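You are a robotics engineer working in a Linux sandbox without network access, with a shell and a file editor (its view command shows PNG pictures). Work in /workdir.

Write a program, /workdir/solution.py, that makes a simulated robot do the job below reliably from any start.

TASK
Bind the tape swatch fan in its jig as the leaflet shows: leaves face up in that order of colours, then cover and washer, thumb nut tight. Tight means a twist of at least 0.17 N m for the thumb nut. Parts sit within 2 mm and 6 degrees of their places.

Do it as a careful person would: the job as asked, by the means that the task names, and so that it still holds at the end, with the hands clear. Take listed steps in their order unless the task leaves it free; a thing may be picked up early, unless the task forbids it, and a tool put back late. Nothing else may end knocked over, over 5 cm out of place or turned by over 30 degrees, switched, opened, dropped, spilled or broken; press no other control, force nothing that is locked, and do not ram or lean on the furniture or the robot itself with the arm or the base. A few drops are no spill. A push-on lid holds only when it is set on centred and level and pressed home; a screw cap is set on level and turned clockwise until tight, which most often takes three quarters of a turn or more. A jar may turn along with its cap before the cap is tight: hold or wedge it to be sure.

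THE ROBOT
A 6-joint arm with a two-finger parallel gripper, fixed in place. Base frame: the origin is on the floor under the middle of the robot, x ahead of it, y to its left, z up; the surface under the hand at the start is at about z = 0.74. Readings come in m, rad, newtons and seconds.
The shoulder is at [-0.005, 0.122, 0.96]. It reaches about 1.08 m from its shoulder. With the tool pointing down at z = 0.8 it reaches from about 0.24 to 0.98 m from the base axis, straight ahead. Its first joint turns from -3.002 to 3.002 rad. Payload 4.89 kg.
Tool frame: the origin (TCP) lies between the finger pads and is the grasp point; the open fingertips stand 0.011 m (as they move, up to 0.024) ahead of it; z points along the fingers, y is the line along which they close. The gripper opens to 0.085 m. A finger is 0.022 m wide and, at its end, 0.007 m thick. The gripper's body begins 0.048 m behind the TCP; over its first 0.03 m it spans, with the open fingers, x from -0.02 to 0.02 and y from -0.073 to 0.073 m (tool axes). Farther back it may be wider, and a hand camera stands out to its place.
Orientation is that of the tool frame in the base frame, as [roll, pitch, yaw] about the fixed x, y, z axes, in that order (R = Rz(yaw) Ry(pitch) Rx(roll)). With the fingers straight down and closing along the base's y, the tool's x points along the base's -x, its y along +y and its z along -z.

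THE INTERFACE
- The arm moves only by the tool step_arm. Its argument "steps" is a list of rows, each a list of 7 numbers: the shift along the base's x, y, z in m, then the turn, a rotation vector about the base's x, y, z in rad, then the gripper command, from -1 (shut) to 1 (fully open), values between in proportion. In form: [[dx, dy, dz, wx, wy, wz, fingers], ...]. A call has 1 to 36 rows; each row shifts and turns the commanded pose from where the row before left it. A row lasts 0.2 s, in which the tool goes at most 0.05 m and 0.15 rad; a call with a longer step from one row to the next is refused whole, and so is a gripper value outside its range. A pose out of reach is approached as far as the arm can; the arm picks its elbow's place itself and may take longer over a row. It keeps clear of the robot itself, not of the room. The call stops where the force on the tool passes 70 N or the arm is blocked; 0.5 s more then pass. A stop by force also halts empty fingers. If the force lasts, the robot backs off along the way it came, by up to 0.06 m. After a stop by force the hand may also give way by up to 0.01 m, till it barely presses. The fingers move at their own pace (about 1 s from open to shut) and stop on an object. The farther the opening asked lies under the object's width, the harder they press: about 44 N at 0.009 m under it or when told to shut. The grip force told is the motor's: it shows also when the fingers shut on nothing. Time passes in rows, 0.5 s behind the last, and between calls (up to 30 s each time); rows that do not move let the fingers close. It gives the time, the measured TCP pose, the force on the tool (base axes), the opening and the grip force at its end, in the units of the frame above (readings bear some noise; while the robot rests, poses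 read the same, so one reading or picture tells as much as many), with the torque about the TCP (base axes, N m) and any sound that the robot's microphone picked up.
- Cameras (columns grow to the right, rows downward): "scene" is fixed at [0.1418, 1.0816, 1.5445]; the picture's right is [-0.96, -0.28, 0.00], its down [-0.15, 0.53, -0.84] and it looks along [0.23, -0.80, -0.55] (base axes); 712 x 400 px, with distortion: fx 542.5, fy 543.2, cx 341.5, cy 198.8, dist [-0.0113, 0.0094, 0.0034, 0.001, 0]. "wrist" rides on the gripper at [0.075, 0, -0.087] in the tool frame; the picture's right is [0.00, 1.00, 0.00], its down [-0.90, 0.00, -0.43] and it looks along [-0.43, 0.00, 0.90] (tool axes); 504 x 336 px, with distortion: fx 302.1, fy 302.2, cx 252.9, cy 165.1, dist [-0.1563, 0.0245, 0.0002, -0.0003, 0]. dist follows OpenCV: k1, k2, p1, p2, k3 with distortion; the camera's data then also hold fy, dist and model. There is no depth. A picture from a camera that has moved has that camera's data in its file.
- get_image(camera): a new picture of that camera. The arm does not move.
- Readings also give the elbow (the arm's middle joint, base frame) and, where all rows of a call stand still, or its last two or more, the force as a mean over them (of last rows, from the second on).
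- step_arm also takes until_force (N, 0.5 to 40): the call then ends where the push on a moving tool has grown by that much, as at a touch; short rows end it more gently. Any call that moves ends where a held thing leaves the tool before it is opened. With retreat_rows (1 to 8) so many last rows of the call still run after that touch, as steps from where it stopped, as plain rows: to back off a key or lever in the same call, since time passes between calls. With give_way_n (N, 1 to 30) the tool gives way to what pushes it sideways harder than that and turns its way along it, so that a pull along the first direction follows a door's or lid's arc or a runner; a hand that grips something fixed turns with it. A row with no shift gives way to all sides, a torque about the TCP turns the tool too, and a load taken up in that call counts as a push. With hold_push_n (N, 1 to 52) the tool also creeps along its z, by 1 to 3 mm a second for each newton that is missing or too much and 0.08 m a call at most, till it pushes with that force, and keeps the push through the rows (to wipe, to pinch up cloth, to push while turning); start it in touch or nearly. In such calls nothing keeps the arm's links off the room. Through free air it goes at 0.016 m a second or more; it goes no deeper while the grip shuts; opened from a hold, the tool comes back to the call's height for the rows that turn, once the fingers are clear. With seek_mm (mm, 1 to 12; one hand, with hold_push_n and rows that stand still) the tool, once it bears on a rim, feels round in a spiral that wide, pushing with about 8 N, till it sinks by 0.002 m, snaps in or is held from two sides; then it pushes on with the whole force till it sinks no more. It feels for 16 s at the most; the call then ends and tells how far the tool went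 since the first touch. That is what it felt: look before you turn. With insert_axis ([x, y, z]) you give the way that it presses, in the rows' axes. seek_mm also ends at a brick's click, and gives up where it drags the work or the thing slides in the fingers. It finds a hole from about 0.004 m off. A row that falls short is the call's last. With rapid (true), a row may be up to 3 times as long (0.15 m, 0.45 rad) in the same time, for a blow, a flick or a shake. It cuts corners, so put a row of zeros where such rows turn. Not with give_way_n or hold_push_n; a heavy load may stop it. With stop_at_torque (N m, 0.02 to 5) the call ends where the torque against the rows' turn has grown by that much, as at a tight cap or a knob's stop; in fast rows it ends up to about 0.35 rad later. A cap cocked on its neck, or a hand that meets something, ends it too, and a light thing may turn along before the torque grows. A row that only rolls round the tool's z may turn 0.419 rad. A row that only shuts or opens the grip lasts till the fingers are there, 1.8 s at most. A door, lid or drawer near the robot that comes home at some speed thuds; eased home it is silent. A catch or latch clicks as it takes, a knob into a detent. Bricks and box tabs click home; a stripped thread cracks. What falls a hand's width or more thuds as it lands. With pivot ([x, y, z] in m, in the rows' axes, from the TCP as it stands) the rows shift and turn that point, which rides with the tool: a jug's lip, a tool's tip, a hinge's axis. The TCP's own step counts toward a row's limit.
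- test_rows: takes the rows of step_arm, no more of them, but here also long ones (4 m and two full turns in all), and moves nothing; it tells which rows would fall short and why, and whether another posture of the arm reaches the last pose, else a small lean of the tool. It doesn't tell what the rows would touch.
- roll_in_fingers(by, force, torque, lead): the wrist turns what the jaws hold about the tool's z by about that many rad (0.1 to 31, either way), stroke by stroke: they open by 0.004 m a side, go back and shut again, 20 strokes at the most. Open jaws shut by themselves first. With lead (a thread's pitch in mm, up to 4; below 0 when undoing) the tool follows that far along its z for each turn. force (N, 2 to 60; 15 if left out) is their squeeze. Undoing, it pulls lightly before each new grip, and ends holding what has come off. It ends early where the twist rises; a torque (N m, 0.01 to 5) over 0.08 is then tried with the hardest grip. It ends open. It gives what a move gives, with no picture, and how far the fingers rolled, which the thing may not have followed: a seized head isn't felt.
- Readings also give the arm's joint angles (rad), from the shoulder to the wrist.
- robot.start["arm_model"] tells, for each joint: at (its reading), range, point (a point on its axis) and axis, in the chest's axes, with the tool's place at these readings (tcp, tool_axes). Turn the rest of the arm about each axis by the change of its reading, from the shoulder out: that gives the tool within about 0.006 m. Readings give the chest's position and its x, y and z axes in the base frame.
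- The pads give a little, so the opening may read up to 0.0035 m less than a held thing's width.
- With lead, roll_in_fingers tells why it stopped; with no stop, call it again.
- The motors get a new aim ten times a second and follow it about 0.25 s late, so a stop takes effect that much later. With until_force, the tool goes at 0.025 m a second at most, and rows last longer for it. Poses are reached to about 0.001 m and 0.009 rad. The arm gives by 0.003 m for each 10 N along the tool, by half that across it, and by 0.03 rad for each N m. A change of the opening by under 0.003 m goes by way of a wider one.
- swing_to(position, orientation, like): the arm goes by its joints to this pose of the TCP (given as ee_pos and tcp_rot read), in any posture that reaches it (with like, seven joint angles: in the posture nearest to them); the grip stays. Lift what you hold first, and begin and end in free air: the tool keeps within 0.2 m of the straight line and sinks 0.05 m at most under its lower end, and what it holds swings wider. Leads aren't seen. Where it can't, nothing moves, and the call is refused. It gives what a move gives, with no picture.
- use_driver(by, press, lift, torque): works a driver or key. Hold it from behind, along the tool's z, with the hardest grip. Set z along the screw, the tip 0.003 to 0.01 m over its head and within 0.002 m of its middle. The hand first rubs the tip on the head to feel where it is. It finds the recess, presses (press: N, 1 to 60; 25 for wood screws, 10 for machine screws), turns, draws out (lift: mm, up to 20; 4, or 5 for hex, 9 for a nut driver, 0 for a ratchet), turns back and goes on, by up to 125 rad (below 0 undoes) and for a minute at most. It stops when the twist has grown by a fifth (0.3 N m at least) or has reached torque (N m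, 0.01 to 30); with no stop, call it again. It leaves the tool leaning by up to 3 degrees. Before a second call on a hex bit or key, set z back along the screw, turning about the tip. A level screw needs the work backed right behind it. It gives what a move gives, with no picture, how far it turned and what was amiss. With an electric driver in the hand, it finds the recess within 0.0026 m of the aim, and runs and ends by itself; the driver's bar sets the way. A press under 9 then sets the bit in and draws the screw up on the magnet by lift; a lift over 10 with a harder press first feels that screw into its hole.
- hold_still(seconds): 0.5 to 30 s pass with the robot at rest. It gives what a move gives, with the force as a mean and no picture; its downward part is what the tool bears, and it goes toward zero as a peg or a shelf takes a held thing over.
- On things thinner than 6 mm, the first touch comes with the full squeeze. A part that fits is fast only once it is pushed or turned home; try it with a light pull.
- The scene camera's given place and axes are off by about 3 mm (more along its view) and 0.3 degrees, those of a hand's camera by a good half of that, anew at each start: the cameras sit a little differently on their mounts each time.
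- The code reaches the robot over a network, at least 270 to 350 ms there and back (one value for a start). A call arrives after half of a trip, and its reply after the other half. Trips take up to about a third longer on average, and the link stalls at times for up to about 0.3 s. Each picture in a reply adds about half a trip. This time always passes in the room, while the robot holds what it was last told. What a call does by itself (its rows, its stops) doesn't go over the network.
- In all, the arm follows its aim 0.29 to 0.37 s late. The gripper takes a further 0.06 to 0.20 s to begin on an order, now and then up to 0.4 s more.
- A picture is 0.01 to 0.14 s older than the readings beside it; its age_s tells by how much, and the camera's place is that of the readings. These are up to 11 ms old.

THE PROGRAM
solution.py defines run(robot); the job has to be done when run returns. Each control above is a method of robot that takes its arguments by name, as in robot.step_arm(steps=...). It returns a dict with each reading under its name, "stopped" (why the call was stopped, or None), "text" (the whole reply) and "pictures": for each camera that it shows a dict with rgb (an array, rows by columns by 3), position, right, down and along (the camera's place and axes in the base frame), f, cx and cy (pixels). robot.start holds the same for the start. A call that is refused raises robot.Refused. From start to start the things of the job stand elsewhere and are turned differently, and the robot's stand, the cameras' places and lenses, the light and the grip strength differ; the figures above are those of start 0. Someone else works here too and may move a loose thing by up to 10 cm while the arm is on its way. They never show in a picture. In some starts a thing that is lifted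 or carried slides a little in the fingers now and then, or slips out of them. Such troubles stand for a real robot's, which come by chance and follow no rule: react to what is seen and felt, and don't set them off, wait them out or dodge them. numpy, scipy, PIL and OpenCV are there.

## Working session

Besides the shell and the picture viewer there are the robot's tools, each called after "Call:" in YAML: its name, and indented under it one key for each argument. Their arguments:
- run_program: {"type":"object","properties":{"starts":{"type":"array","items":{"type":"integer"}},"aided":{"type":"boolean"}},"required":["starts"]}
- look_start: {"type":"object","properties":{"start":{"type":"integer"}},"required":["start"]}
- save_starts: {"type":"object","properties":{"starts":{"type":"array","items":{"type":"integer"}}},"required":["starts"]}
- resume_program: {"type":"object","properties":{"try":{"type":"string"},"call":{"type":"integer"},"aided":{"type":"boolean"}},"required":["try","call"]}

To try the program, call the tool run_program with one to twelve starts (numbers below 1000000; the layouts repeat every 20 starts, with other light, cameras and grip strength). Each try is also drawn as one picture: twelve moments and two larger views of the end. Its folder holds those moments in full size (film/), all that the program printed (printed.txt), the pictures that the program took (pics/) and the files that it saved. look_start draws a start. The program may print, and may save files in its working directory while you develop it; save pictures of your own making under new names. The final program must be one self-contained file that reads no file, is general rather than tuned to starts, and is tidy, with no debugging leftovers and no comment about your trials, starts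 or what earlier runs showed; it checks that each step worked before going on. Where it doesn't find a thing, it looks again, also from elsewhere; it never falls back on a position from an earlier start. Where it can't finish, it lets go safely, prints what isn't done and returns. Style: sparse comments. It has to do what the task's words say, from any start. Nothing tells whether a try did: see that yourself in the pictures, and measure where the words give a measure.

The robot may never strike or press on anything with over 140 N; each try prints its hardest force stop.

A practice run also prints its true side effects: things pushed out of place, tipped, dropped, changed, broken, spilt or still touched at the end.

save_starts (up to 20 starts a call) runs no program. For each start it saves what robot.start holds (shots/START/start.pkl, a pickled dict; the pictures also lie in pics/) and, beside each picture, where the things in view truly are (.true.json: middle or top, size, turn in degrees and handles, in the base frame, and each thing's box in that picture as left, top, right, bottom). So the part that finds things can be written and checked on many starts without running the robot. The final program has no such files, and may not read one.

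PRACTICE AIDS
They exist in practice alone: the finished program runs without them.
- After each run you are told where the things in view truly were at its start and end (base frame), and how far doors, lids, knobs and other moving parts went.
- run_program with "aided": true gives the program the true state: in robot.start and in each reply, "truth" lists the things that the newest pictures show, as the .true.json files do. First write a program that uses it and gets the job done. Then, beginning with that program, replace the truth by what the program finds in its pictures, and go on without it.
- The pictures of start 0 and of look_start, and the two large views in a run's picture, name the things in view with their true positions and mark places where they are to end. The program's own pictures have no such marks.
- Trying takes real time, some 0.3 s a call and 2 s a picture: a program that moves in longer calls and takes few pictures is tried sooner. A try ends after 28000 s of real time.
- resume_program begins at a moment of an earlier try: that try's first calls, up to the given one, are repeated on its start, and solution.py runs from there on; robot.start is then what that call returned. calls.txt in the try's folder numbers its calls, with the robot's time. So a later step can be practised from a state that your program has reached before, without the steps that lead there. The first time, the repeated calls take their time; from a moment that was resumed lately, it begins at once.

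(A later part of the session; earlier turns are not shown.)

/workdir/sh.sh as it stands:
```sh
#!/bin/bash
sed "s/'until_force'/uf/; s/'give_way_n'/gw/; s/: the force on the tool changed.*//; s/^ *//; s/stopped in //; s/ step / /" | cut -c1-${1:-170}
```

Call:
run_program:
  starts: [34,35,36,37,38,39]
  aided: true

```text
start 34: the program ran to its end; ended at 1018 s after 437 calls; force stops 0; side effects: none; picture: runs/021_start34/film.png
truly, at the start (base frame, m): swatch leaf middle [0.595, -0.401, 0.753], turned -84.0 degrees; swatch leaf middle [0.453, 0.055, 0.753], turned -81.0 degrees; swatch leaf middle [0.667, -0.389, 0.753], turned -80.0 degrees; swatch leaf middle [0.525, 0.07, 0.753], turned -83.0 degrees; swatch leaf middle [0.378, -0.43, 0.753], turned -82.0 degrees; swatch leaf middle [0.596, 0.085, 0.753], turned -79.0 degrees; swatch leaf middle [0.45, -0.417, 0.753], turned -84.0 degrees; swatch leaf middle [0.38, 0.049, 0.753], turned -81.0 degrees; swatch leaf middle [0.523, -0.414, 0.753], turned -80.0 degrees; front cover middle [0.669, 0.091, 0.754], turned -81.0 degrees; nylon washer middle [0.433, -0.092, 0.763], turned 102.0 degrees; thumb nut middle [0.476, -0.231, 0.746], turned 84.0 degrees; drying rest middle [0.523, -0.416, 0.746], turned -82.0 degrees; peg block middle [0.44, -0.123, 0.753], turned -78.0 degrees; back board middle [0.558, -0.145, 0.772], turned -90.0 degrees
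truly, at the end (base frame, m): swatch leaf middle [0.558, -0.146, 0.756], turned -91.0 degrees; swatch leaf middle [0.558, -0.146, 0.759], turned -91.0 degrees; swatch leaf middle [0.558, -0.146, 0.762], turned -91.0 degrees; swatch leaf middle [0.558, -0.145, 0.765], turned -91.0 degrees; swatch leaf middle [0.558, -0.145, 0.768], turned -90.0 degrees; swatch leaf middle [0.558, -0.145, 0.771], turned -90.0 degrees; swatch leaf middle [0.558, -0.145, 0.774], turned -90.0 degrees; swatch leaf middle [0.558, -0.145, 0.777], turned -90.0 degrees; swatch leaf middle [0.558, -0.145, 0.78], turned -90.0 degrees; front cover middle [0.558, -0.145, 0.784], turned -90.0 degrees; thumb nut middle [0.559, -0.091, 0.794], turned 63.0 degrees; back board middle [0.558, -0.145, 0.772], turned -91.0 degrees; peg block middle [0.44, -0.123, 0.753], turned -78.0 degrees; drying rest middle [0.526, 0.065, 0.746], turned -81.0 degrees; leaflet middle [0.825, -0.162, 0.873], turned -90.0 degrees; drying rest middle [0.523, -0.416, 0.746], turned -82.0 degrees
The swatch fan is bound.
clock 1017.5 real 2398 calls 437 pictures 60

start 35: the program ran to its end; ended at 1010 s after 449 calls; force stops 0; side effects: none; picture: runs/021_start35/film.png
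truly, at the start (base frame, m): swatch leaf middle [0.759, -0.263, 0.753], turned -111.0 degrees; swatch leaf middle [0.497, 0.286, 0.753], turned -92.0 degrees; swatch leaf middle [0.829, -0.284, 0.753], turned -107.0 degrees; swatch leaf middle [0.57, 0.287, 0.753], turned -94.0 degrees; swatch leaf middle [0.553, -0.191, 0.753], turned -109.0 degrees; swatch leaf middle [0.643, 0.288, 0.753], turned -90.0 degrees; swatch leaf middle [0.623, -0.212, 0.753], turned -111.0 degrees; swatch leaf middle [0.424, 0.295, 0.753], turned -92.0 degrees; swatch leaf middle [0.689, -0.242, 0.753], turned -107.0 degrees; front cover middle [0.716, 0.279, 0.754], turned -92.0 degrees; nylon washer middle [0.462, 0.025, 0.763], turned 102.0 degrees; thumb nut middle [0.722, 0.146, 0.746], turned 68.0 degrees; back board middle [0.608, 0.005, 0.772], turned -90.0 degrees; peg block middle [0.469, -0.007, 0.753], turned -78.0 degrees; drying rest middle [0.689, -0.243, 0.746], turned -109.0 degrees; leaflet middle [0.874, 0.091, 0.873], turned -88.0 degrees
truly, at the end (base frame, m): swatch leaf middle [0.608, 0.006, 0.756], turned -90.0 degrees; swatch leaf middle [0.608, 0.005, 0.759], turned -91.0 degrees; swatch leaf middle [0.608, 0.006, 0.762], turned -91.0 degrees; swatch leaf middle [0.608, 0.006, 0.765], turned -91.0 degrees; swatch leaf middle [0.608, 0.006, 0.768], turned -91.0 degrees; swatch leaf middle [0.608, 0.006, 0.771], turned -90.0 degrees; swatch leaf middle [0.608, 0.006, 0.774], turned -90.0 degrees; swatch leaf middle [0.608, 0.006, 0.777], turned -91.0 degrees; swatch leaf middle [0.608, 0.006, 0.78], turned -90.0 degrees; front cover middle [0.608, 0.006, 0.784], turned -91.0 degrees; thumb nut middle [0.608, 0.06, 0.794], turned 33.0 degrees; back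 board middle [0.608, 0.006, 0.772], turned -91.0 degrees; peg block middle [0.467, -0.007, 0.753], turned -76.0 degrees; drying rest middle [0.57, 0.282, 0.746], turned -92.0 degrees; leaflet middle [0.874, 0.091, 0.873], turned -88.0 degrees; drying rest middle [0.689, -0.243, 0.746], turned -109.0 degrees
The swatch fan is bound.
clock 1009.8 real 2494 calls 449 pictures 56

start 36: the program ran to its end; ended at 997 s after 436 calls; force stops 0; side effects: none; picture: runs/021_start36/film.png
truly, at the start (base frame, m): swatch leaf middle [0.544, -0.342, 0.753], turned -86.0 degrees; swatch leaf middle [0.412, 0.111, 0.753], turned -79.0 degrees; swatch leaf middle [0.616, -0.332, 0.753], turned -82.0 degrees; swatch leaf middle [0.483, 0.129, 0.753], turned -81.0 degrees; swatch leaf middle [0.326, -0.364, 0.753], turned -84.0 degrees; swatch leaf middle [0.554, 0.146, 0.753], turned -77.0 degrees; swatch leaf middle [0.398, -0.354, 0.753], turned -86.0 degrees; swatch leaf middle [0.339, 0.103, 0.753], turned -79.0 degrees; swatch leaf middle [0.471, -0.352, 0.753], turned -82.0 degrees; front cover middle [0.627, 0.154, 0.754], turned -79.0 degrees; nylon washer middle [0.334, -0.113, 0.763], turned 80.0 degrees; thumb nut middle [0.634, -0.187, 0.746], turned 85.0 degrees; drying rest middle [0.484, 0.124, 0.746], turned -79.0 degrees; back board middle [0.508, -0.145, 0.772], turned -90.0 degrees; leaflet middle [0.786, -0.154, 0.873], turned -90.0 degrees
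truly, at the end (base frame, m): swatch leaf middle [0.508, -0.145, 0.756], turned -91.0 degrees; swatch leaf middle [0.508, -0.145, 0.759], turned -91.0 degrees; swatch leaf middle [0.508, -0.145, 0.762], turned -91.0 degrees; swatch leaf middle [0.508, -0.145, 0.765], turned -91.0 degrees; swatch leaf middle [0.508, -0.145, 0.768], turned -91.0 degrees; swatch leaf middle [0.508, -0.145, 0.771], turned -91.0 degrees; swatch leaf middle [0.508, -0.145, 0.774], turned -91.0 degrees; swatch leaf middle [0.508, -0.145, 0.777], turned -90.0 degrees; swatch leaf middle [0.508, -0.145, 0.78], turned -90.0 degrees; front cover middle [0.508, -0.145, 0.784], turned -90.0 degrees; thumb nut middle [0.509, -0.091, 0.794], turned 44.0 degrees; back board middle [0.508, -0.145, 0.772], turned -91.0 degrees; peg block middle [0.329, -0.144, 0.753], turned -100.0 degrees; drying rest middle [0.484, 0.124, 0.746], turned -79.0 degrees; leaflet middle [0.786, -0.154, 0.873], turned -90.0 degrees; drying rest middle [0.471, -0.354, 0.746], turned -84.0 degrees
The swatch fan is bound.
clock 996.4 real 2529 calls 436 pictures 57

start 37: the program ran to its end; ended at 1440 s after 467 calls; force stops 0; side effects: none; picture: runs/021_start37/film.png
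truly, at the start (base frame, m): swatch leaf middle [0.73, -0.292, 0.753], turned -87.0 degrees; swatch leaf middle [0.598, 0.199, 0.753], turned -109.0 degrees; swatch leaf middle [0.803, -0.283, 0.753], turned -83.0 degrees; swatch leaf middle [0.669, 0.179, 0.753], turned -111.0 degrees; swatch leaf middle [0.512, -0.31, 0.753], turned -85.0 degrees; swatch leaf middle [0.739, 0.159, 0.753], turned -107.0 degrees; swatch leaf middle [0.585, -0.301, 0.753], turned -87.0 degrees; swatch leaf middle [0.531, 0.228, 0.753], turned -109.0 degrees; swatch leaf middle [0.658, -0.301, 0.753], turned -83.0 degrees; front cover middle [0.806, 0.13, 0.754], turned -109.0 degrees; nylon washer middle [0.535, -0.095, 0.763], turned 109.0 degrees; thumb nut middle [0.485, 0.092, 0.746], turned 109.0 degrees; peg block middle [0.545, -0.125, 0.753], turned -71.0 degrees; drying rest middle [0.658, -0.303, 0.746], turned -85.0 degrees; back board middle [0.708, -0.095, 0.772], turned -90.0 degrees
truly, at the end (base frame, m): swatch leaf middle [0.708, -0.094, 0.756], turned -90.0 degrees; swatch leaf middle [0.708, -0.094, 0.759], turned -90.0 degrees; swatch leaf middle [0.708, -0.094, 0.762], turned -90.0 degrees; swatch leaf middle [0.708, -0.094, 0.765], turned -90.0 degrees; swatch leaf middle [0.708, -0.094, 0.768], turned -90.0 degrees; swatch leaf middle [0.707, -0.094, 0.771], turned -90.0 degrees; swatch leaf middle [0.708, -0.094, 0.774], turned -90.0 degrees; swatch leaf middle [0.708, -0.094, 0.777], turned -90.0 degrees; swatch leaf middle [0.708, -0.094, 0.78], turned -90.0 degrees; front cover middle [0.708, -0.094, 0.784], turned -90.0 degrees; thumb nut middle [0.708, -0.04, 0.794], turned 80.0 degrees; back board middle [0.708, -0.094, 0.772], turned -90.0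 degrees; peg block middle [0.545, -0.125, 0.753], turned -71.0 degrees; drying rest middle [0.667, 0.174, 0.746], turned -109.0 degrees; leaflet middle [0.971, -0.138, 0.873], turned -92.0 degrees; drying rest middle [0.658, -0.303, 0.746], turned -85.0 degrees
Trying again: the nut did not come tight.
Trying again: the nut did not come tight.
The swatch fan is bound.
clock 1439.4 real 4811 calls 467 pictures 60

start 38: the program ran to its end; ended at 983 s after 422 calls; force stops 0; side effects: none; picture: runs/021_start38/film.png
truly, at the start (base frame, m): swatch leaf middle [0.652, -0.269, 0.753], turned -87.0 degrees; swatch leaf middle [0.491, 0.237, 0.753], turned -84.0 degrees; swatch leaf middle [0.724, -0.259, 0.753], turned -83.0 degrees; swatch leaf middle [0.564, 0.248, 0.753], turned -86.0 degrees; swatch leaf middle [0.434, -0.288, 0.753], turned -85.0 degrees; swatch leaf middle [0.636, 0.258, 0.753], turned -82.0 degrees; swatch leaf middle [0.506, -0.279, 0.753], turned -87.0 degrees; swatch leaf middle [0.418, 0.235, 0.753], turned -84.0 degrees; swatch leaf middle [0.579, -0.278, 0.753], turned -83.0 degrees; front cover middle [0.709, 0.26, 0.754], turned -84.0 degrees; nylon washer middle [0.478, -0.052, 0.763], turned 67.0 degrees; thumb nut middle [0.724, 0.06, 0.746], turned 76.0 degrees; drying rest middle [0.58, -0.28, 0.746], turned -85.0 degrees; peg block middle [0.466, -0.082, 0.753], turned -113.0 degrees
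truly, at the end (base frame, m): swatch leaf middle [0.608, 0.005, 0.756], turned -91.0 degrees; swatch leaf middle [0.608, 0.005, 0.759], turned -91.0 degrees; swatch leaf middle [0.608, 0.005, 0.762], turned -91.0 degrees; swatch leaf middle [0.608, 0.005, 0.765], turned -91.0 degrees; swatch leaf middle [0.608, 0.005, 0.768], turned -91.0 degrees; swatch leaf middle [0.608, 0.005, 0.771], turned -91.0 degrees; swatch leaf middle [0.608, 0.006, 0.774], turned -91.0 degrees; swatch leaf middle [0.608, 0.006, 0.777], turned -91.0 degrees; swatch leaf middle [0.608, 0.006, 0.78], turned -91.0 degrees; front cover middle [0.608, 0.006, 0.784], turned -91.0 degrees; thumb nut middle [0.609, 0.059, 0.794], turned 57.0 degrees; back board middle [0.608, 0.005, 0.772], turned -91.0 degrees; drying rest middle [0.564, 0.243, 0.746], turned -84.0 degrees; peg block middle [0.466, -0.082, 0.753], turned -113.0 degrees; leaflet middle [0.873, 0.004, 0.873], turned -90.0 degrees; drying rest middle [0.58, -0.28, 0.746], turned -85.0 degrees
The swatch fan is bound.
clock 982.3 real 2477 calls 422 pictures 60

start 39: the program ran to its end; ended at 1007 s after 456 calls; force stops 0; side effects: none; picture: runs/021_start39/film.png
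truly, at the start (base frame, m): swatch leaf middle [0.673, -0.314, 0.753], turned -92.0 degrees; swatch leaf middle [0.444, 0.218, 0.753], turned -95.0 degrees; swatch leaf middle [0.746, -0.31, 0.753], turned -88.0 degrees; swatch leaf middle [0.517, 0.215, 0.753], turned -97.0 degrees; swatch leaf middle [0.454, -0.314, 0.753], turned -90.0 degrees; swatch leaf middle [0.59, 0.212, 0.753], turned -93.0 degrees; swatch leaf middle [0.527, -0.311, 0.753], turned -92.0 degrees; swatch leaf middle [0.372, 0.23, 0.753], turned -95.0 degrees; swatch leaf middle [0.6, -0.317, 0.753], turned -88.0 degrees; front cover middle [0.662, 0.201, 0.754], turned -95.0 degrees; nylon washer middle [0.377, 0.005, 0.763], turned 110.0 degrees; thumb nut middle [0.654, -0.173, 0.746], turned 170.0 degrees; peg block middle [0.388, -0.025, 0.753], turned -70.0 degrees; drying rest middle [0.6, -0.319, 0.746], turned -90.0 degrees; back board middle [0.558, -0.045, 0.772], turned -90.0 degrees
truly, at the end (base frame, m): swatch leaf middle [0.558, -0.045, 0.756], turned -90.0 degrees; swatch leaf middle [0.558, -0.046, 0.759], turned -91.0 degrees; swatch leaf middle [0.558, -0.045, 0.762], turned -91.0 degrees; swatch leaf middle [0.558, -0.045, 0.765], turned -91.0 degrees; swatch leaf middle [0.558, -0.045, 0.768], turned -91.0 degrees; swatch leaf middle [0.558, -0.045, 0.771], turned -91.0 degrees; swatch leaf middle [0.558, -0.046, 0.774], turned -90.0 degrees; swatch leaf middle [0.558, -0.046, 0.777], turned -91.0 degrees; swatch leaf middle [0.558, -0.045, 0.78], turned -91.0 degrees; front cover middle [0.558, -0.045, 0.784], turned -91.0 degrees; thumb nut middle [0.559, 0.009, 0.794], turned 147.0 degrees; back board middle [0.558, -0.045, 0.772], turned -91.0 degrees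; peg block middle [0.388, -0.025, 0.753], turned -70.0 degrees; drying rest middle [0.517, 0.21, 0.746], turned -95.0 degrees; leaflet middle [0.827, 0.014, 0.873], turned -92.0 degrees; drying rest middle [0.6, -0.319, 0.746], turned -90.0 degrees
The swatch fan is bound.
clock 1007.0 real 2557 calls 456 pictures 61
```

```bash
cd /workdir; for s in 34 36 38; do echo == $s; grep '^TQ' runs/021_start$s/log.txt | cut -c1-80 | tr '\n' ';'; echo; done; echo; sed -n '/> mount nut/,$p' runs/021_start37/log.txt | grep -v '^TQ' | grep -v "TEXT" | ./sh.sh 220 | head -120
```

```text
== 34
TQ 89.27 0.01 [69.0] {};TQ 88.52 0.01 [69.0] {};TQ 88.01 -0.02 [69.0] {};TQ 87.09 0.01 [69.0] {};TQ 86.69 -0.01 [69.0] {};TQ 85.83 0.08 [69.0] {};TQ 85.37 0.09 [69.0] {};TQ 84.51 0.09 [69.0] {};TQ 83.59 0.06 [69.0] {};TQ 83.31 0.14 [68.0] {};TQ 82.39 0.12 [68.0] {};TQ 82.1 0.14 [68.0] {};TQ 79.7 0.23 [68.0] {};TQ 77.41 0.14 [68.0] {};TQ 75.0 0.18 [68.0] {};TQ 72.59 0.14 [67.0] {};TQ 70.19 0.15 [67.0] {};TQ 68.41 0.13 [67.0] {};TQ 65.89 0.1 [67.0] {};TQ 63.43 0.1 [67.0] {};TQ 61.42 0.06 [67.0] {};TQ 58.9 0.07 [67.0] {};TQ 56.49 0.02 [67.0] {};TQ 54.32 0.05 [67.0] {};TQ 51.97 0.11 [66.0] {};TQ 49.79 0.13 [66.0] {};TQ 47.5 0.18 [66.0] {};TQ 45.32 0.2 [65.0] {};TQ 42.97 0.2 [65.0] {};TQ 40.68 0.16 [65.0] {};TQ 38.27 0.09 [64.0] {};TQ 35.98 0.18 [64.0] {};TQ 33.69 0.1 [64.0] {};TQ 31.51 0.03 [64.0] {};TQ 29.11 0.06 [64.0] {};TQ 26.59 0.1 [64.0] {};TQ 24.64 0.03 [64.0] {};TQ 22.0 0.04 [64.0] {};TQ 20.11 0.1 [64.0] {};TQ 17.82 0.13 [64.0] {};TQ 15.58 0.19 [64.0] {};TQ 13.41 0.24 [63.0] {};TQ 11.12 0.19 [63.0] {};TQ 8.77 0.14 [63.0] {};TQ 6.53 0.18 [63.0] {};
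== 36
TQ 89.21 0.15 [54.0] {};TQ 88.92 0.27 [53.0] {};TQ 88.29 0.28 [53.0] {};TQ 87.61 0.28 [53.0] {};TQ 86.97 0.27 [52.0] {};TQ 86.4 0.25 [52.0] {};TQ 85.49 0.28 [52.0] {};TQ 84.8 0.29 [51.0] {};TQ 84.17 0.28 [51.0] {};TQ 83.48 0.22 [51.0] {};TQ 82.79 0.24 [51.0] {};TQ 81.88 0.26 [50.0] {};TQ 79.7 0.27 [50.0] {};TQ 77.41 0.17 [50.0] {};TQ 75.11 0.12 [50.0] {};TQ 72.77 0.14 [50.0] {};TQ 70.3 0.06 [50.0] {};TQ 67.78 0.11 [50.0] {};TQ 66.0 0.14 [50.0] {};TQ 63.66 0.26 [50.0] {};TQ 61.59 0.31 [49.0] {};TQ 59.3 0.4 [49.0] {};TQ 56.89 0.34 [48.0] {};TQ 54.72 0.28 [48.0] {};TQ 52.08 0.22 [48.0] {};TQ 49.9 0.21 [47.0] {};TQ 47.73 0.23 [47.0] {};TQ 45.38 0.22 [47.0] {};TQ 43.09 0.14 [47.0] {};TQ 40.51 0.16 [47.0] {};TQ 37.87 0.03 [47.0] {};TQ 35.92 0.08 [47.0] {};TQ 33.69 0.18 [47.0] {};TQ 31.57 0.24 [47.0] {};TQ 29.51 0.26 [46.0] {};TQ 27.33 0.39 [46.0] {};TQ 24.87 0.39 [45.0] {};TQ 22.4 0.31 [45.0] {};TQ 20.4 0.3 [45.0] {};TQ 17.88 0.3 [45.0] {};TQ 15.47 0.25 [44.0] {};TQ 13.29 0.21 [44.0] {};TQ 10.89 0.16 [44.0] {};TQ 8.48 0.14 [44.0] {};TQ 6.13 0.1 [44.0] {};
== 38
TQ 89.5 0.11 [65.0] {};TQ 88.58 0.14 [65.0] {};TQ 88.18 0.11 [65.0] {};TQ 87.32 0.12 [65.0] {};TQ 86.52 0.12 [65.0] {};TQ 85.89 0.12 [65.0] {};TQ 85.03 0.06 [64.0] {};TQ 84.68 0.06 [64.0] {};TQ 83.71 0.08 [64.0] {};TQ 83.08 0.1 [64.0] {};TQ 82.51 0.05 [64.0] {};TQ 81.7 0.14 [64.0] {};TQ 79.7 0.19 [64.0] {};TQ 77.41 0.22 [64.0] {};TQ 75.29 0.27 [64.0] {};TQ 72.99 0.32 [63.0] {};TQ 70.82 0.21 [63.0] {};TQ 68.41 0.25 [62.0] {};TQ 66.12 0.26 [62.0] {};TQ 63.88 0.18 [62.0] {};TQ 61.48 0.16 [62.0] {};TQ 59.19 0.13 [61.0] {};TQ 56.89 0.09 [61.0] {};TQ 54.37 0.13 [61.0] {};TQ 52.08 0.1 [61.0] {};TQ 49.5 0.08 [61.0] {};TQ 47.78 0.1 [61.0] {};TQ 45.49 0.19 [61.0] {};TQ 43.2 0.33 [61.0] {};TQ 41.08 0.24 [60.0] {};TQ 38.5 0.26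 [60.0] {};TQ 36.38 0.2 [60.0] {};TQ 33.98 0.24 [60.0] {};TQ 31.68 0.25 [59.0] {};TQ 29.51 0.15 [59.0] {};TQ 27.1 0.19 [59.0] {};TQ 24.81 0.17 [59.0] {};TQ 22.4 0.14 [59.0] {};TQ 20.0 0.13 [59.0] {};TQ 17.59 0.07 [59.0] {};TQ 15.47 0.11 [59.0] {};TQ 13.24 0.18 [58.0] {};TQ 11.12 0.24 [58.0] {};TQ 9.0 0.25 [58.0] {};TQ 6.59 0.28 [57.0] {};

> mount nut
> locate nut
> inspect nut (484.2,92.9,751.6 y-0.9 p7.7 r-14.0)
#315 t585.5 n1  (707.6,-43.5,829.3 y90.2 p-0.2 r0.0) F[0.0, 0.1, 0.2] T[0.02, 0.03, 0.04] gap12.6  
#316 t588.0 n7  (465.2,60.9,840.3 y59.6 p0.0 r-0.0) F[0.0, 0.3, -0.1] T[0.01, -0.02, -0.02] gap85.5  
#317 picture 51
< fit_part view51 nut = [(483.8,92.4,748.0 y3.0 p-0.9 r-14.0), 0.7931] 
#318 t590.6 n3  (422.6,86.2,839.2 y59.6 p0.0 r-0.1) F[-0.1, -0.3, 0.0] T[0.02, -0.01, 0.0] gap85.5  
#319 picture 52
< fit_disc nut 2 [(484.8,92.6,752.6 y-0.2 p3.2 r-5.1), 0.8409]
< inspect = (484.8,92.6,752.6 y-0.2 p3.2 r-5.1) 
< locate = (484.8,92.6,752.6 y-0.2 p3.2 r-5.1) 
> pick nut (484.8,92.6,752.6 y-0.2 p3.2 r-5.1)
> reach_around nut (484.8,92.6,752.6 y-0.2 p3.2 r-5.1) (484.5,92.1,767.4 y90.0 p0.0 r0.0) 0.0384 False
#320 t594.0 n6  (480.9,90.6,831.1 y90.3 p0.0 r0.1) F[0.3, -0.4, 0.1] T[0.02, 0.01, 0.03] gap38.2  
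#321 t596.9 n10 {uf: 5} (486.1,92.1,781.0 y89.7 p0.0 r0.2) F[-0.3, -0.1, -0.3] T[-0.03, 0.02, -0.01] gap38.2  
#322 t598.1 n1  (485.4,91.5,781.1 y89.7 p0.0 r0.1) F[-0.8, 0.3, -0.3] T[0.03, 0.02, 0.02] gap38.2  
#323 t599.2 n1  (483.8,91.8,781.1 y89.7 p0.0 r0.2) F[-0.2, -0.5, -0.4] T[0.01, -0.03, 0.01] gap38.2  
#324 t602.2 n10 {uf: 4} (484.7,92.9,767.4 y89.7 p0.0 r0.2) F[-0.2, -0.6, 0.2] T[0.0, 0.01, 0.05] gap38.2  
< reach_around = True 
#325 t603.8 n1  (484.6,92.9,767.5 y89.7 p0.0 r0.2) F[-0.6, 0.6, 1.0] T[0.0, 0.0, 0.02] gap24.6  
#326 t605.3 n3  (484.5,92.7,777.4 y89.7 p0.0 r0.2) F[-0.4, 0.3, -0.5] T[0.0, -0.03, 0.01] gap24.6  
#327 t607.1 n4  (484.1,92.2,839.6 y89.7 p0.0 r0.1) F[-0.6, 0.3, 0.2] T[-0.03, 0.02, -0.03] gap24.6  
> start_nut
#328 t610.5 n12  (706.8,-38.9,835.3 y89.7 p0.1 r-0.3) F[0.5, 0.3, -1.5] T[0.01, 0.03, -0.03] gap24.6  
> measure_held
#329 picture 53
< fit_disc nut 1 [(706.6,-39.1,820.9 y89.7 p3.1 r-0.2), 0.9412]
< measure_held = None (-0.1,0.3,-14.4 y0.0 p3.0 r0.1)
#330 t612.5 n1  (708.1,-40.8,831.9 y89.7 p0.0 r0.4) F[0.1, -1.3, -0.4] T[0.02, 0.0, 0.01] gap24.6  
#331 t613.7 n1  (708.4,-39.3,831.9 y89.7 p0.0 r0.4) F[0.8, 0.0, 0.6] T[-0.01, 0.04, -0.01] gap24.6  
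#332 t614.8 n1  (708.3,-40.7,831.6 y89.7 p0.0 r0.4) F[0.0, -0.4, -1.1] T[-0.02, 0.0, 0.0] gap24.6  
#333 t616.0 n1  (708.3,-40.7,831.6 y89.7 p0.0 r0.4) F[0.4, 0.0, 0.0] T[-0.01, 0.05, 0.02] gap24.6  
#334 t617.1 n1  (708.3,-40.7,832.2 y89.7 p0.0 r0.4) F[-0.4, -0.3, -1.3] T[0.0, 0.02, 0.03] gap24.6  
#335 t618.3 n1  (708.3,-40.7,832.3 y89.7 p0.0 r0.4) F[0.0, -0.6, -0.9] T[-0.01, 0.02, -0.03] gap24.6  
#336 t619.5 n1  (707.8,-39.9,832.4 y89.7 p0.0 r0.4) F[-0.1, -0.3, -0.5] T[0.03, 0.02, 0.06] gap24.6  
#337 t623.4 n17 {uf: 4} (708.0,-39.7,821.1 y89.8 p0.0 r0.3) F[0.0, -1.2, 0.1] T[0.01, -0.03, 0.02] gap24.6 STOP row 15
> let_go
#338 t625.0 n1  (708.0,-39.7,821.1 y89.8 p0.0 r0.3) F[-0.2, -0.2, -0.4] T[0.02, 0.0, 0.0] gap35.6  
#339 t626.1 n1  (708.5,-38.8,830.0 y89.8 p0.0 r0.3) F[-0.4, 0.7, 0.3] T[-0.02, 0.03, -0.02] gap35.6  
> locate nut
> inspect nut (707.6,-40.6,804.3 y89.7 p0.0 r0.0)
#340 t628.5 n3  (706.2,-81.3,870.5 y90.2 p-0.1 r-0.1) F[-1.2, -0.3, 1.0] T[0.01, -0.01, -0.01] gap84.9  
#341 picture 54
< fit_part view54 nut = [(707.3,-38.9,810.2 y89.0 p4.4 r-2.9), 0.9222] 
#342 t631.0 n3  (656.3,-82.7,870.8 y90.3 p-0.1 r-0.2) F[-1.6, -0.5, 0.3] T[-0.01, -0.02, 0.02] gap84.9  
#343 picture 55
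< fit_disc nut 2 [(707.0,-39.4,808.4 y0.0 p-3.6 r-1.2), 0.9000]
< inspect = (707.0,-39.4,808.4 y0.0 p-3.6 r-1.2) 
< locate = (707.0,-39.4,808.4 y0.0 p-3.6 r-1.2) 
> tighten
#344 t634.5 n3  (709.3,-40.7,835.2 y89.3 p-0.2 r0.0) F[-0.1, -0.4, 0.2] T[0.0, 0.0, 0.02] gap36.9  
#345 t635.6 n1  (708.6,-39.7,835.1 y89.3 p-0.2 r0.0) F[0.3, 0.5, 0.2] T[-0.03, 0.01, 0.01] gap37.1  
#346 t636.8 n1  (708.0,-40.5,834.0 y89.3 p-0.2 r0.0) F[-0.2, -0.4, -1.0] T[-0.03, -0.03, 0.02] gap36.9  
#347 t639.7 n10 {uf: 4} (706.4,-40.3,812.4 y89.3 p-0.2 r0.0) F[-0.6, 0.0, -0.2] T[-0.02, -0.01, -0.01] gap36.9  
#348 t691.3 roll n0 {'by': 13, 'force': 15, 'torque': 0.24, 'lead': 0.8} (707.5,-40.5,810.7 y64.8 p-0.3 r-0.2) F[-0.2, 0.2, -0.2] T[0.02, 0.01, -0.03] gap37.4  {'fingers rolled': 13.003, 'strokes': 5}
TRUTH [([0.707, -0.04, 0.798], 83.0, 0)]
#349 t692.6 n2 {uf: 4} (707.1,-41.8,813.8 y64.8 p-0.3 r-0.2) F[0.7, -0.1, 0.6] T[0.0, 0.0, 0.01] gap37.4  
#350 t743.8 roll n0 {'by': 13, 'force': 15, 'torque': 0.24, 'lead': 0.8} (707.4,-41.6,811.7 y39.8 p-0.6 r-0.6) F[-0.1, 0.0, -0.1] T[0.03, 0.01, -0.01] gap37.8  {'fingers rolled': 13.003, 'strokes': 5}
TRUTH [([0.708, -0.041, 0.795], 57.0, 0)]
#351 t744.9 n1  (707.4,-41.6,811.7 y39.8 p-0.6 r-0.6) F[0.2, 0.0, 0.2] T[0.03, 0.02, 0.02] gap37.8  
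#352 t746.1 n1  (706.9,-40.7,811.8 y39.8 p-0.6 r-0.6) F[0.2, -0.5, -0.6] T[-0.01, 0.01, 0.02] gap37.8  
#353 t747.4 n2 {uf: 4} (707.0,-40.7,814.0 y39.8 p-0.6 r-0.6) F[0.4, -0.4, -0.7] T[0.03, -0.01, -0.01] gap37.8  
#354 t805.5 roll n0 {'by': 13, 'force': 15, 'torque': 0.24, 'lead': 0.8} (707.9,-41.3,812.8 y128.1 p0.0 r-0.7) F[-0.1, 0.0, -0.5] T[-0.01, 0.0, 0.0] gap37.2 STOP the twist at the wrist rose to the torque asked for {'fing
TRUTH [([0.708, -0.041, 0.794], 92.0, 0)]
#355 t806.6 n1 {uf: 4} (708.7,-40.7,814.8 y128.1 p0.0 r-0.7) F[0.2, 0.1, 0.0] T[-0.03, 0.02, 0.02] gap37.2  
#356 t815.0 roll n0 {'by': 1, 'force': 15, 'torque': 0.24, 'lead': 0.8} (708.4,-40.4,814.5 y71.0 p-0.3 r-0.5) F[0.2, -0.4, 0.3] T[0.02, 0.02, 0.01] gap37.7  {'fingers rolled': 0.995, 'strokes': 1}
TRUTH [([0.709, -0.041, 0.794], 90.0, 0)]
#357 t816.2 n1 {uf: 4} (707.7,-41.0,813.3 y71.0 p-0.3 r-0.5) F[0.3, -0.3, 0.1] T[-0.02, 0.01, 0.0] gap37.7  
#358 t845.4 roll n0 {'by': 13, 'force': 15, 'torque': 0.24, 'lead': 0.8} (708.1,-41.4,812.8 y101.1 p-0.2 r-0.6) F[0.1, 0.1, 0.5] T[0.03, 0.01, -0.03] gap37.7 STOP the twist at the wrist rose to the torque asked for {'fin
TRUTH [([0.708, -0.041, 0.794], 90.0, 0)]
#359 t846.6 n1  (708.1,-41.4,812.8 y101.1 p-0.2 r-0.6) F[-1.0, 0.3, -0.1] T[0.01, 0.0, -0.05] gap37.7  
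#360 t847.7 n1  (707.5,-40.3,812.6 y101.1 p-0.2 r-0.6) F[-0.8, 0.0, -0.1] T[0.04, 0.01, 0.01] gap37.7  
#361 t848.9 n1 {uf: 4} (707.0,-39.7,814.7 y101.1 p-0.2 r-0.6) F[-0.3, -0.3, -0.4] T[0.0, 0.0, -0.02] gap37.7  
#362 t857.4 roll n0 {'by': 1, 'force': 15, 'torque': 0.24, 'lead': 0.8} (708.8,-40.4,814.4 y44.1 p-0.5 r-0.4) F[0.1, -0.4, 0.5] T[0.0, 0.01, 0.0] gap37.7  {'fingers rolled': 0.995, 'strokes': 1}
TRUTH [([0.708, -0.041, 0.794], 89.0, 0)]
#363 t858.5 n1  (708.8,-40.4,814.4 y44.1 p-0.5 r-0.4) F[-0.7, 0.5, -0.5] T[-0.02, 0.01, -0.02] gap37.7  
#364 t859.7 n1  (707.7,-40.0,814.6 y44.1 p-0.5 r-0.4) F[-0.4, -0.1, 0.2] T[-0.02, 0.01, -0.03] gap37.7  
#365 t860.8 n1 {uf: 4} (707.6,-40.0,814.4 y44.1 p-0.5 r-0.4) F[-0.1, 0.1, -0.9] T[0.03, 0.01, 0.02] gap37.7  
#366 t908.3 roll n0 {'by': 13, 'force': 15, 'torque': 0.24, 'lead': 0.8} (707.8,-40.1,814.3 y129.2 p0.8 r-0.7) F[-0.1, -0.1, 0.4] T[-0.01, 0.03, 0.01] gap38.1 STOP the twist at the wrist rose to the torque asked for {'fi
TRUTH [([0.708, -0.04, 0.794], 89.0, 0)]
#367 t909.4 n1 {uf: 4} (707.8,-40.1,814.3 y129.2 p0.8 r-0.7) F[-0.2, -0.3, 0.1] T[0.02, -0.04, -0.02] gap38.1  
#368 t917.6 roll n0 {'by': 1, 'force': 15, 'torque': 0.24, 'lead': 0.8} (708.2,-40.2,814.3 y71.9 p-0.2 r-1.1) F[0.9, 0.4, -0.4] T[-0.04, -0.01, 0.01] gap37.7  {'fingers rolled': 0.995, 'strokes': 1}
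TRUTH [([0.709, -0.041, 0.794], 88.0, 0)]
PRINT Trying again: the nut did not come tight.
> locate nut
> inspect nut (707.0,-39.4,808.4 y0.0 p-3.6 r-1.2)
#369 t919.1 n1  (708.1,-40.2,829.7 y71.9 p-0.2 r-1.1) F[-0.1, 0.0, -0.4] T[0.02, -0.04, 0.0] gap37.7  
#370 t920.8 n4  (706.8,-79.8,873.1 y89.8 p0.1 r-0.1) F[1.8, 0.3, -0.6] T[-0.02, 0.0, 0.03] gap85.3  
#371 picture 56
< fit_part view56 nut = [(707.8,-39.1,804.5 y-0.5 p-4.5 r-7.6), 0.9684] 
#372 t923.3 n3  (657.7,-78.3,873.8 y89.7 p0.2 r-0.1) F[0.4, 0.5, -0.2] T[0.03, -0.01, 0.0] gap85.3  
#373 picture 57
< fit_disc nut 2 [(707.5,-39.9,802.2 y-0.6 p-5.3 r-2.7), 0.8794]
< inspect = (707.5,-39.9,802.2 y-0.6 p-5.3 r-2.7) 
< locate = (707.5,-39.9,802.2 y-0.6 p-5.3 r-2.7) 
> tighten
#374 t926.0 n3  (706.2,-40.7,832.7 y90.2 p-0.3 r0.2) F[0.0, 0.3, 0.4] T[0.0, -0.01, 0.01] gap37.7  
#375 t927.2 n1  (706.6,-41.6,833.8 y90.2 p-0.3 r0.2) F[0.5, 0.0, 0.3] T[0.0, -0.01, 0.0] gap37.7  
#376 t928.4 n1  (708.1,-40.8,834.7 y90.2 p-0.3 r0.2) F[-0.1, 0.5, 0.1] T[-0.01, -0.01, 0.01] gap37.7  
#377 t931.5 n11 {uf: 4} (708.0,-40.7,811.8 y90.2 p-0.3 r0.2) F[0.3, -0.1, 0.3] T[-0.01, 0.02, 0.01] gap37.7  
#378 t958.8 roll n0 {'by': 13, 'force': 15, 'torque': 0.24, 'lead': 0.8} (708.1,-41.2,811.4 y-170.9 p-0.1 r0.1) F[-0.3, -0.5, 0.1] T[-0.02, 0.01, 0.0] gap37.7 STOP the twist at the wrist rose to the torque asked for {'fi
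TRUTH [([0.708, -0.041, 0.794], 88.0, 0)]
#379 t960.1 n2 {uf: 4} (708.1,-41.3,814.3 y-170.9 p-0.1 r0.1) F[0.6, 0.1, -0.1] T[-0.02, -0.02, 0.0] gap37.7  
#380 t968.3 roll n0 {'by': 1, 'force': 15, 'torque': 0.24, 'lead': 0.8} (708.2,-40.9,814.1 y132.1 p-0.2 r0.1) F[0.4, -0.6, 0.4] T[0.03, 0.02, 0.0] gap37.7  {'fingers rolled': 0.995, 'strokes': 1}
TRUTH [([0.709, -0.041, 0.794], 87.0, 0)]
#381 t969.5 n1 {uf: 4} (708.2,-40.9,814.1 y132.1 p-0.2 r0.1) F[-0.4, -0.1, 0.9] T[0.03, -0.05, 0.02] gap37.7  
#382 t1043.3 roll n0 {'by': 13, 'force': 15, 'torque': 0.24, 'lead': 0.8} (709.0,-40.8,813.5 y155.9 p-0.5 r0.2) F[-0.4, 0.6, 0.3] T[0.0, 0.01, -0.01] gap36.6 STOP the twist at the wrist rose to the torque asked for {'fin
TRUTH [([0.708, -0.041, 0.794], 85.0, 0)]
#383 t1044.4 n1  (707.3,-40.3,813.5 y155.9 p-0.5 r0.2) F[0.1, -0.1, 1.2] T[0.03, 0.03, 0.0] gap36.6  
#384 t1045.6 n1 {uf: 4} (707.4,-40.3,813.5 y155.9 p-0.5 r0.2) F[-0.7, 0.3, -0.1] T[0.0, -0.02, 0.0] gap36.6  
#385 t1053.8 roll n0 {'by': 1, 'force': 15, 'torque': 0.24, 'lead': 0.8} (708.4,-40.2,813.4 y98.3 p-0.3 r0.4) F[0.0, -0.9, 0.7] T[0.0, -0.02, -0.02] gap37.5  {'fingers rolled': 0.995, 'strokes': 1}
TRUTH [([0.709, -0.041, 0.794], 84.0, 0)]
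#386 t1054.9 n1  (707.5,-40.8,813.2 y98.3 p-0.3 r0.4) F[-0.2, 0.8, -0.2] T[-0.01, 0.0, -0.01] gap37.5  
#387 t1056.1 n1 {uf: 4} (707.7,-40.7,814.4 y98.3 p-0.3 r0.4) F[-0.5, -0.7, 0.7] T[0.0, 0.04, 0.0] gap37.5  
#388 t1130.8 roll n0 {'by': 13, 'force': 15, 'torque': 0.24, 'lead': 0.8} (708.4,-41.2,813.3 y123.8 p-0.5 r0.4) F[0.8, 0.3, -0.2] T[-0.01, -0.02, 0.0] gap37.5 STOP the twist at the wrist rose to the torque asked for {'fi
TRUTH [([0.708, -0.041, 0.794], 83.0, 0)]
#389 t1131.9 n1  (707.7,-40.3,813.3 y123.8 p-0.5 r0.4) F[1.1, 0.2, 0.0] T[0.02, -0.02, 0.0] gap37.5  
#390 t1133.1 n1 {uf: 4} (707.7,-40.4,813.3 y123.8 p-0.5 r0.4) F[-0.2, -0.3, 0.3] T[0.0, 0.01, 0.05] gap37.5  
#391 t1141.2 roll n0 {'by': 1, 'force': 15, 'torque': 0.24, 'lead': 0.8} (709.3,-40.4,814.0 y66.0 p0.1 r0.8) F[0.5, 0.4, -0.5] T[-0.01, -0.02, -0.01] gap37.5  {'fingers rolled': 0.995, 'strokes': 1}
```

```bash
cd /workdir; for s in 35 37 39; do echo == $s; grep '^TQ' runs/021_start$s/log.txt | awk '{printf "%s:%s:%s ", $2,$3,$4}'; echo; done; ls runs/021_start37 | grep -v '^p[0-9]' | tr '\n' ' '; sed -n '345,350p' runs/021_start37/calls.txt | cut -c1-250; for s in 34 35 36 38 39; do echo == $s; grep -A2 ' roll ' runs/021_start$s/log.txt | grep -v TEXT | grep -v '^--' | grep -v step | sed 's/F\[.*gap/gap/' | paste - - | sed 's/  */ /g; s/.force.: 15, .torque.: 0.24, .lead.: 0.8//; s/the twist at the wrist//' | cut -c1-220; done; grep TEXT runs/021_start37/log.txt | sed -n '3,6p' | cut -c1-500
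```

```text
== 35
89.32:0.05:[47.0] 88.69:0.15:[47.0] 88.29:0.16:[46.0] 87.78:0.27:[46.0] 87.2:0.31:[45.0] 86.52:0.35:[45.0] 85.49:0.27:[44.0] 84.97:0.31:[44.0] 84.4:0.3:[43.0] 83.71:0.37:[43.0] 83.02:0.39:[43.0] 82.22:0.33:[42.0] 80.04:0.32:[41.0] 77.58:0.24:[40.0] 75.29:0.29:[40.0] 72.94:0.25:[40.0] 70.82:0.24:[39.0] 68.53:0.2:[39.0] 66.0:0.17:[39.0] 63.71:0.15:[39.0] 61.31:0.05:[39.0] 58.9:0.1:[39.0] 56.61:0.11:[39.0] 54.66:0.16:[38.0] 52.31:0.19:[38.0] 50.13:0.28:[38.0] 48.01:0.37:[37.0] 45.38:0.32:[37.0] 43.32:0.31:[37.0] 41.02:0.26:[36.0] 38.67:0.24:[36.0] 36.33:0.22:[36.0] 33.98:0.21:[36.0] 31.57:0.15:[36.0] 29.22:0.14:[36.0] 26.59:0.09:[35.0] 24.81:0.07:[35.0] 22.17:0.2:[35.0] 20.45:0.23:[35.0] 18.22:0.26:[35.0] 15.93:0.33:[34.0] 13.41:0.34:[34.0] 11.29:0.32:[34.0] 9.11:0.3:[33.0] 6.7:0.29:[33.0] 
== 37
89.78:0.16:[80.0] 89.09:0.16:[80.0] 88.29:0.14:[80.0] 87.49:0.14:[80.0] 87.32:0.15:[80.0] 86.4:0.17:[80.0] 85.6:0.16:[80.0] 84.8:0.15:[80.0] 84.0:0.13:[80.0] 83.71:0.14:[80.0] 82.79:0.12:[80.0] 81.88:0.15:[80.0] 79.81:0.07:[80.0] 77.29:0.08:[80.0] 75.23:0.08:[80.0] 72.71:0.02:[80.0] 70.59:0.04:[80.0] 68.07:0.08:[80.0] 66.18:0.08:[80.0] 63.83:0.16:[80.0] 61.59:0.23:[80.0] 59.3:0.2:[80.0] 56.89:0.17:[80.0] 54.37:0.08:[80.0] 52.31:0.14:[80.0] 49.9:0.12:[80.0] 47.67:0.07:[80.0] 45.09:0.08:[80.0] 43.09:-0.02:[80.0] 40.57:0.04:[80.0] 38.62:0.0:[80.0] 36.21:0.1:[80.0] 33.92:0.16:[80.0] 31.91:0.22:[80.0] 29.51:0.15:[80.0] 27.22:0.18:[80.0] 24.87:0.11:[80.0] 22.52:0.13:[80.0] 20.11:0.13:[80.0] 17.7:0.1:[80.0] 15.81:0.08:[80.0] 13.18:0.05:[80.0] 10.71:0.04:[80.0] 8.71:0.0:[80.0] 6.59:0.05:[80.0] 
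== 39
89.5:0.11:[151.0] 88.98:0.15:[151.0] 88.18:0.09:[151.0] 87.61:0.09:[151.0] 86.8:0.12:[151.0] 86.23:0.13:[151.0] 85.37:0.08:[151.0] 84.8:0.13:[151.0] 83.94:0.07:[151.0] 83.48:0.08:[151.0] 82.62:0.04:[151.0] 81.93:0.1:[151.0] 79.64:0.04:[151.0] 77.52:0.08:[151.0] 75.11:0.17:[151.0] 72.99:0.14:[150.0] 70.76:0.21:[150.0] 68.58:0.23:[150.0] 66.12:0.27:[149.0] 63.77:0.17:[149.0] 61.48:0.19:[149.0] 59.19:0.15:[149.0] 56.78:0.12:[149.0] 54.72:0.11:[149.0] 52.2:0.1:[149.0] 49.62:0.04:[149.0] 47.61:0.06:[149.0] 45.44:0.1:[149.0] 43.03:0.12:[149.0] 41.08:0.22:[149.0] 38.9:0.27:[149.0] 36.27:0.17:[148.0] 33.98:0.21:[148.0] 31.57:0.16:[148.0] 29.62:0.18:[148.0] 26.99:0.12:[148.0] 24.92:0.16:[148.0] 22.52:0.11:[147.0] 20.0:0.08:[147.0] 17.93:0.02:[147.0] 15.41:0.03:[147.0] 13.41:0.13:[147.0] 11.0:0.22:[147.0] 8.82:0.22:[147.0] 6.59:0.23:[147.0] 
calls.txt film film.png log.txt pics printed.txt solution.py state_blue.pkl state_brown.pkl state_cover.pkl state_green.pkl state_nut.pkl state_orange.pkl state_pink.pkl state_purple.pkl state_red.pkl state_teal.pkl state_washer.pkl state_yellow.pkl 345 635.6 s step_arm
346 636.8 s step_arm
347 639.7 s step_arm
348 691.3 s roll_in_fingers
349 692.6 s step_arm
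350 743.8 s roll_in_fingers
== 34
 #371 t768.7 roll n0 {'by': 13, } (557.9,-91.6,812.1 y65.6 p0.6 r0.5) gap37.7 {'fingers rolled': 13.003, 'strokes': 6}	 TRUTH [([0.558, -0.091, 0.798], 59.0, 0)]
 #373 t823.0 roll n0 {'by': 13, } (557.4,-91.1,811.9 y40.9 p0.8 r1.0) gap37.7 {'fingers rolled': 13.003, 'strokes': 5}	 TRUTH [([0.557, -0.092, 0.795], 31.0, 0)]
 #375 t895.3 roll n0 {'by': 13, } (559.6,-91.4,813.9 y171.5 p-1.2 r0.6) gap37.7 STOP  rose to the torque asked for {'fingers rolled': 12.095, 'strokes': 7}	 TRUTH [([0.558, -0.091, 0.794], 69.0, 0)]
 #378 t914.6 roll n0 {'by': 1, } (558.1,-90.4,813.7 y140.5 p-0.6 r0.9) gap37.7 STOP  rose to the torque asked for {'fingers rolled': 0.785, 'strokes': 2}	 TRUTH [([0.559, -0.091, 0.794], 68.0, 0)]
== 35
 #380 t776.2 roll n0 {'by': 13, } (608.3,58.6,815.6 y65.6 p0.1 r0.4) gap37.8 {'fingers rolled': 13.003, 'strokes': 5}	 TRUTH [([0.608, 0.059, 0.798], 45.0, 0)]
 #384 t832.2 roll n0 {'by': 13, } (607.8,58.6,814.8 y40.8 p-0.7 r0.4) gap37.3 {'fingers rolled': 13.003, 'strokes': 5}	 TRUTH [([0.608, 0.059, 0.795], 23.0, 0)]
 #387 t894.8 roll n0 {'by': 13, } (607.3,59.2,815.1 y127.6 p-0.4 r-0.4) gap37.3 STOP  rose to the torque asked for {'fingers rolled': 11.956, 'strokes': 6}	 TRUTH [([0.608, 0.059, 0.794], 52.0, 0)]
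 #389 t909.1 roll n0 {'by': 1, } (608.6,59.1,814.3 y122.8 p-0.5 r-0.1) gap37.3 STOP  rose to the torque asked for {'fingers rolled': 0.017, 'strokes': 2}	 TRUTH [([0.608, 0.06, 0.794], 47.0, 0)]
== 36
 #371 t764.3 roll n0 {'by': 13, } (507.8,-91.1,812.5 y64.9 p-0.2 r0.3) gap37.7 {'fingers rolled': 13.003, 'strokes': 6}	 TRUTH [([0.508, -0.091, 0.798], 60.0, 0)]
 #373 t819.0 roll n0 {'by': 13, } (509.1,-90.7,813.5 y40.6 p-0.5 r-0.4) gap37.7 {'fingers rolled': 13.003, 'strokes': 5}	 TRUTH [([0.508, -0.091, 0.795], 34.0, 0)]
 #376 t883.2 roll n0 {'by': 13, } (508.3,-91.1,813.3 y133.2 p0.2 r-0.3) gap37.1 STOP  rose to the torque asked for {'fingers rolled': 11.659, 'strokes': 6}	 TRUTH [([0.508, -0.091, 0.794], 58.0, 0)]
 #378 t897.7 roll n0 {'by': 1, } (507.9,-91.1,814.4 y128.2 p0.1 r-0.2) gap36.5 STOP  rose to the torque asked for {'fingers rolled': 0.017, 'strokes': 2}	 TRUTH [([0.508, -0.091, 0.794], 54.0, 0)]
== 38
 #356 t751.2 roll n0 {'by': 13, } (607.9,58.8,811.9 y65.7 p0.3 r0.4) gap37.6 {'fingers rolled': 13.003, 'strokes': 5}	 TRUTH [([0.608, 0.059, 0.798], 67.0, 0)]
 #360 t808.5 roll n0 {'by': 13, } (608.7,59.2,813.8 y41.4 p0.0 r0.4) gap38.1 {'fingers rolled': 13.003, 'strokes': 5}	 TRUTH [([0.609, 0.059, 0.795], 42.0, 0)]
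 #362 t872.2 roll n0 {'by': 13, } (608.6,59.2,814.0 y113.2 p-0.3 r0.4) gap38.1 STOP  rose to the torque asked for {'fingers rolled': 11.903, 'strokes': 6}	 TRUTH [([0.608, 0.059, 0.794], 68.0, 0)]
 #364 t886.4 roll n0 {'by': 1, } (608.3,59.3,814.0 y108.5 p-0.4 r0.4) gap38.1 STOP  rose to the torque asked for {'fingers rolled': 0.017, 'strokes': 2}	 TRUTH [([0.608, 0.058, 0.794], 65.0, 0)]
== 39
 #390 t780.9 roll n0 {'by': 13, } (558.5,8.6,812.4 y65.3 p0.4 r0.6) gap37.2 {'fingers rolled': 13.003, 'strokes': 5}	 TRUTH [([0.559, 0.009, 0.798], 143.0, 0)]
 #392 t833.8 roll n0 {'by': 13, } (558.8,8.7,812.5 y40.4 p0.5 r1.3) gap37.8 {'fingers rolled': 13.003, 'strokes': 5}	 TRUTH [([0.559, 0.009, 0.795], 116.0, 0)]
 #394 t894.3 roll n0 {'by': 13, } (558.8,8.5,814.1 y134.7 p-1.5 r0.3) gap37.8 STOP  rose to the torque asked for {'fingers rolled': 11.624, 'strokes': 6}	 TRUTH [([0.558, 0.009, 0.794], 152.0, 0)]
 #396 t908.5 roll n0 {'by': 1, } (558.6,8.5,814.1 y130.0 p-1.5 r0.2) gap36.9 STOP  rose to the torque asked for {'fingers rolled': 0.0, 'strokes': 2}	 TRUTH [([0.558, 0.009, 0.794], 152.0, 0)]
      TEXT ['stopped: the twist at the wrist rose to the torque asked for']
      TEXT []
      TEXT ['stopped: the twist at the wrist rose to the torque asked for']
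      TEXT []
```

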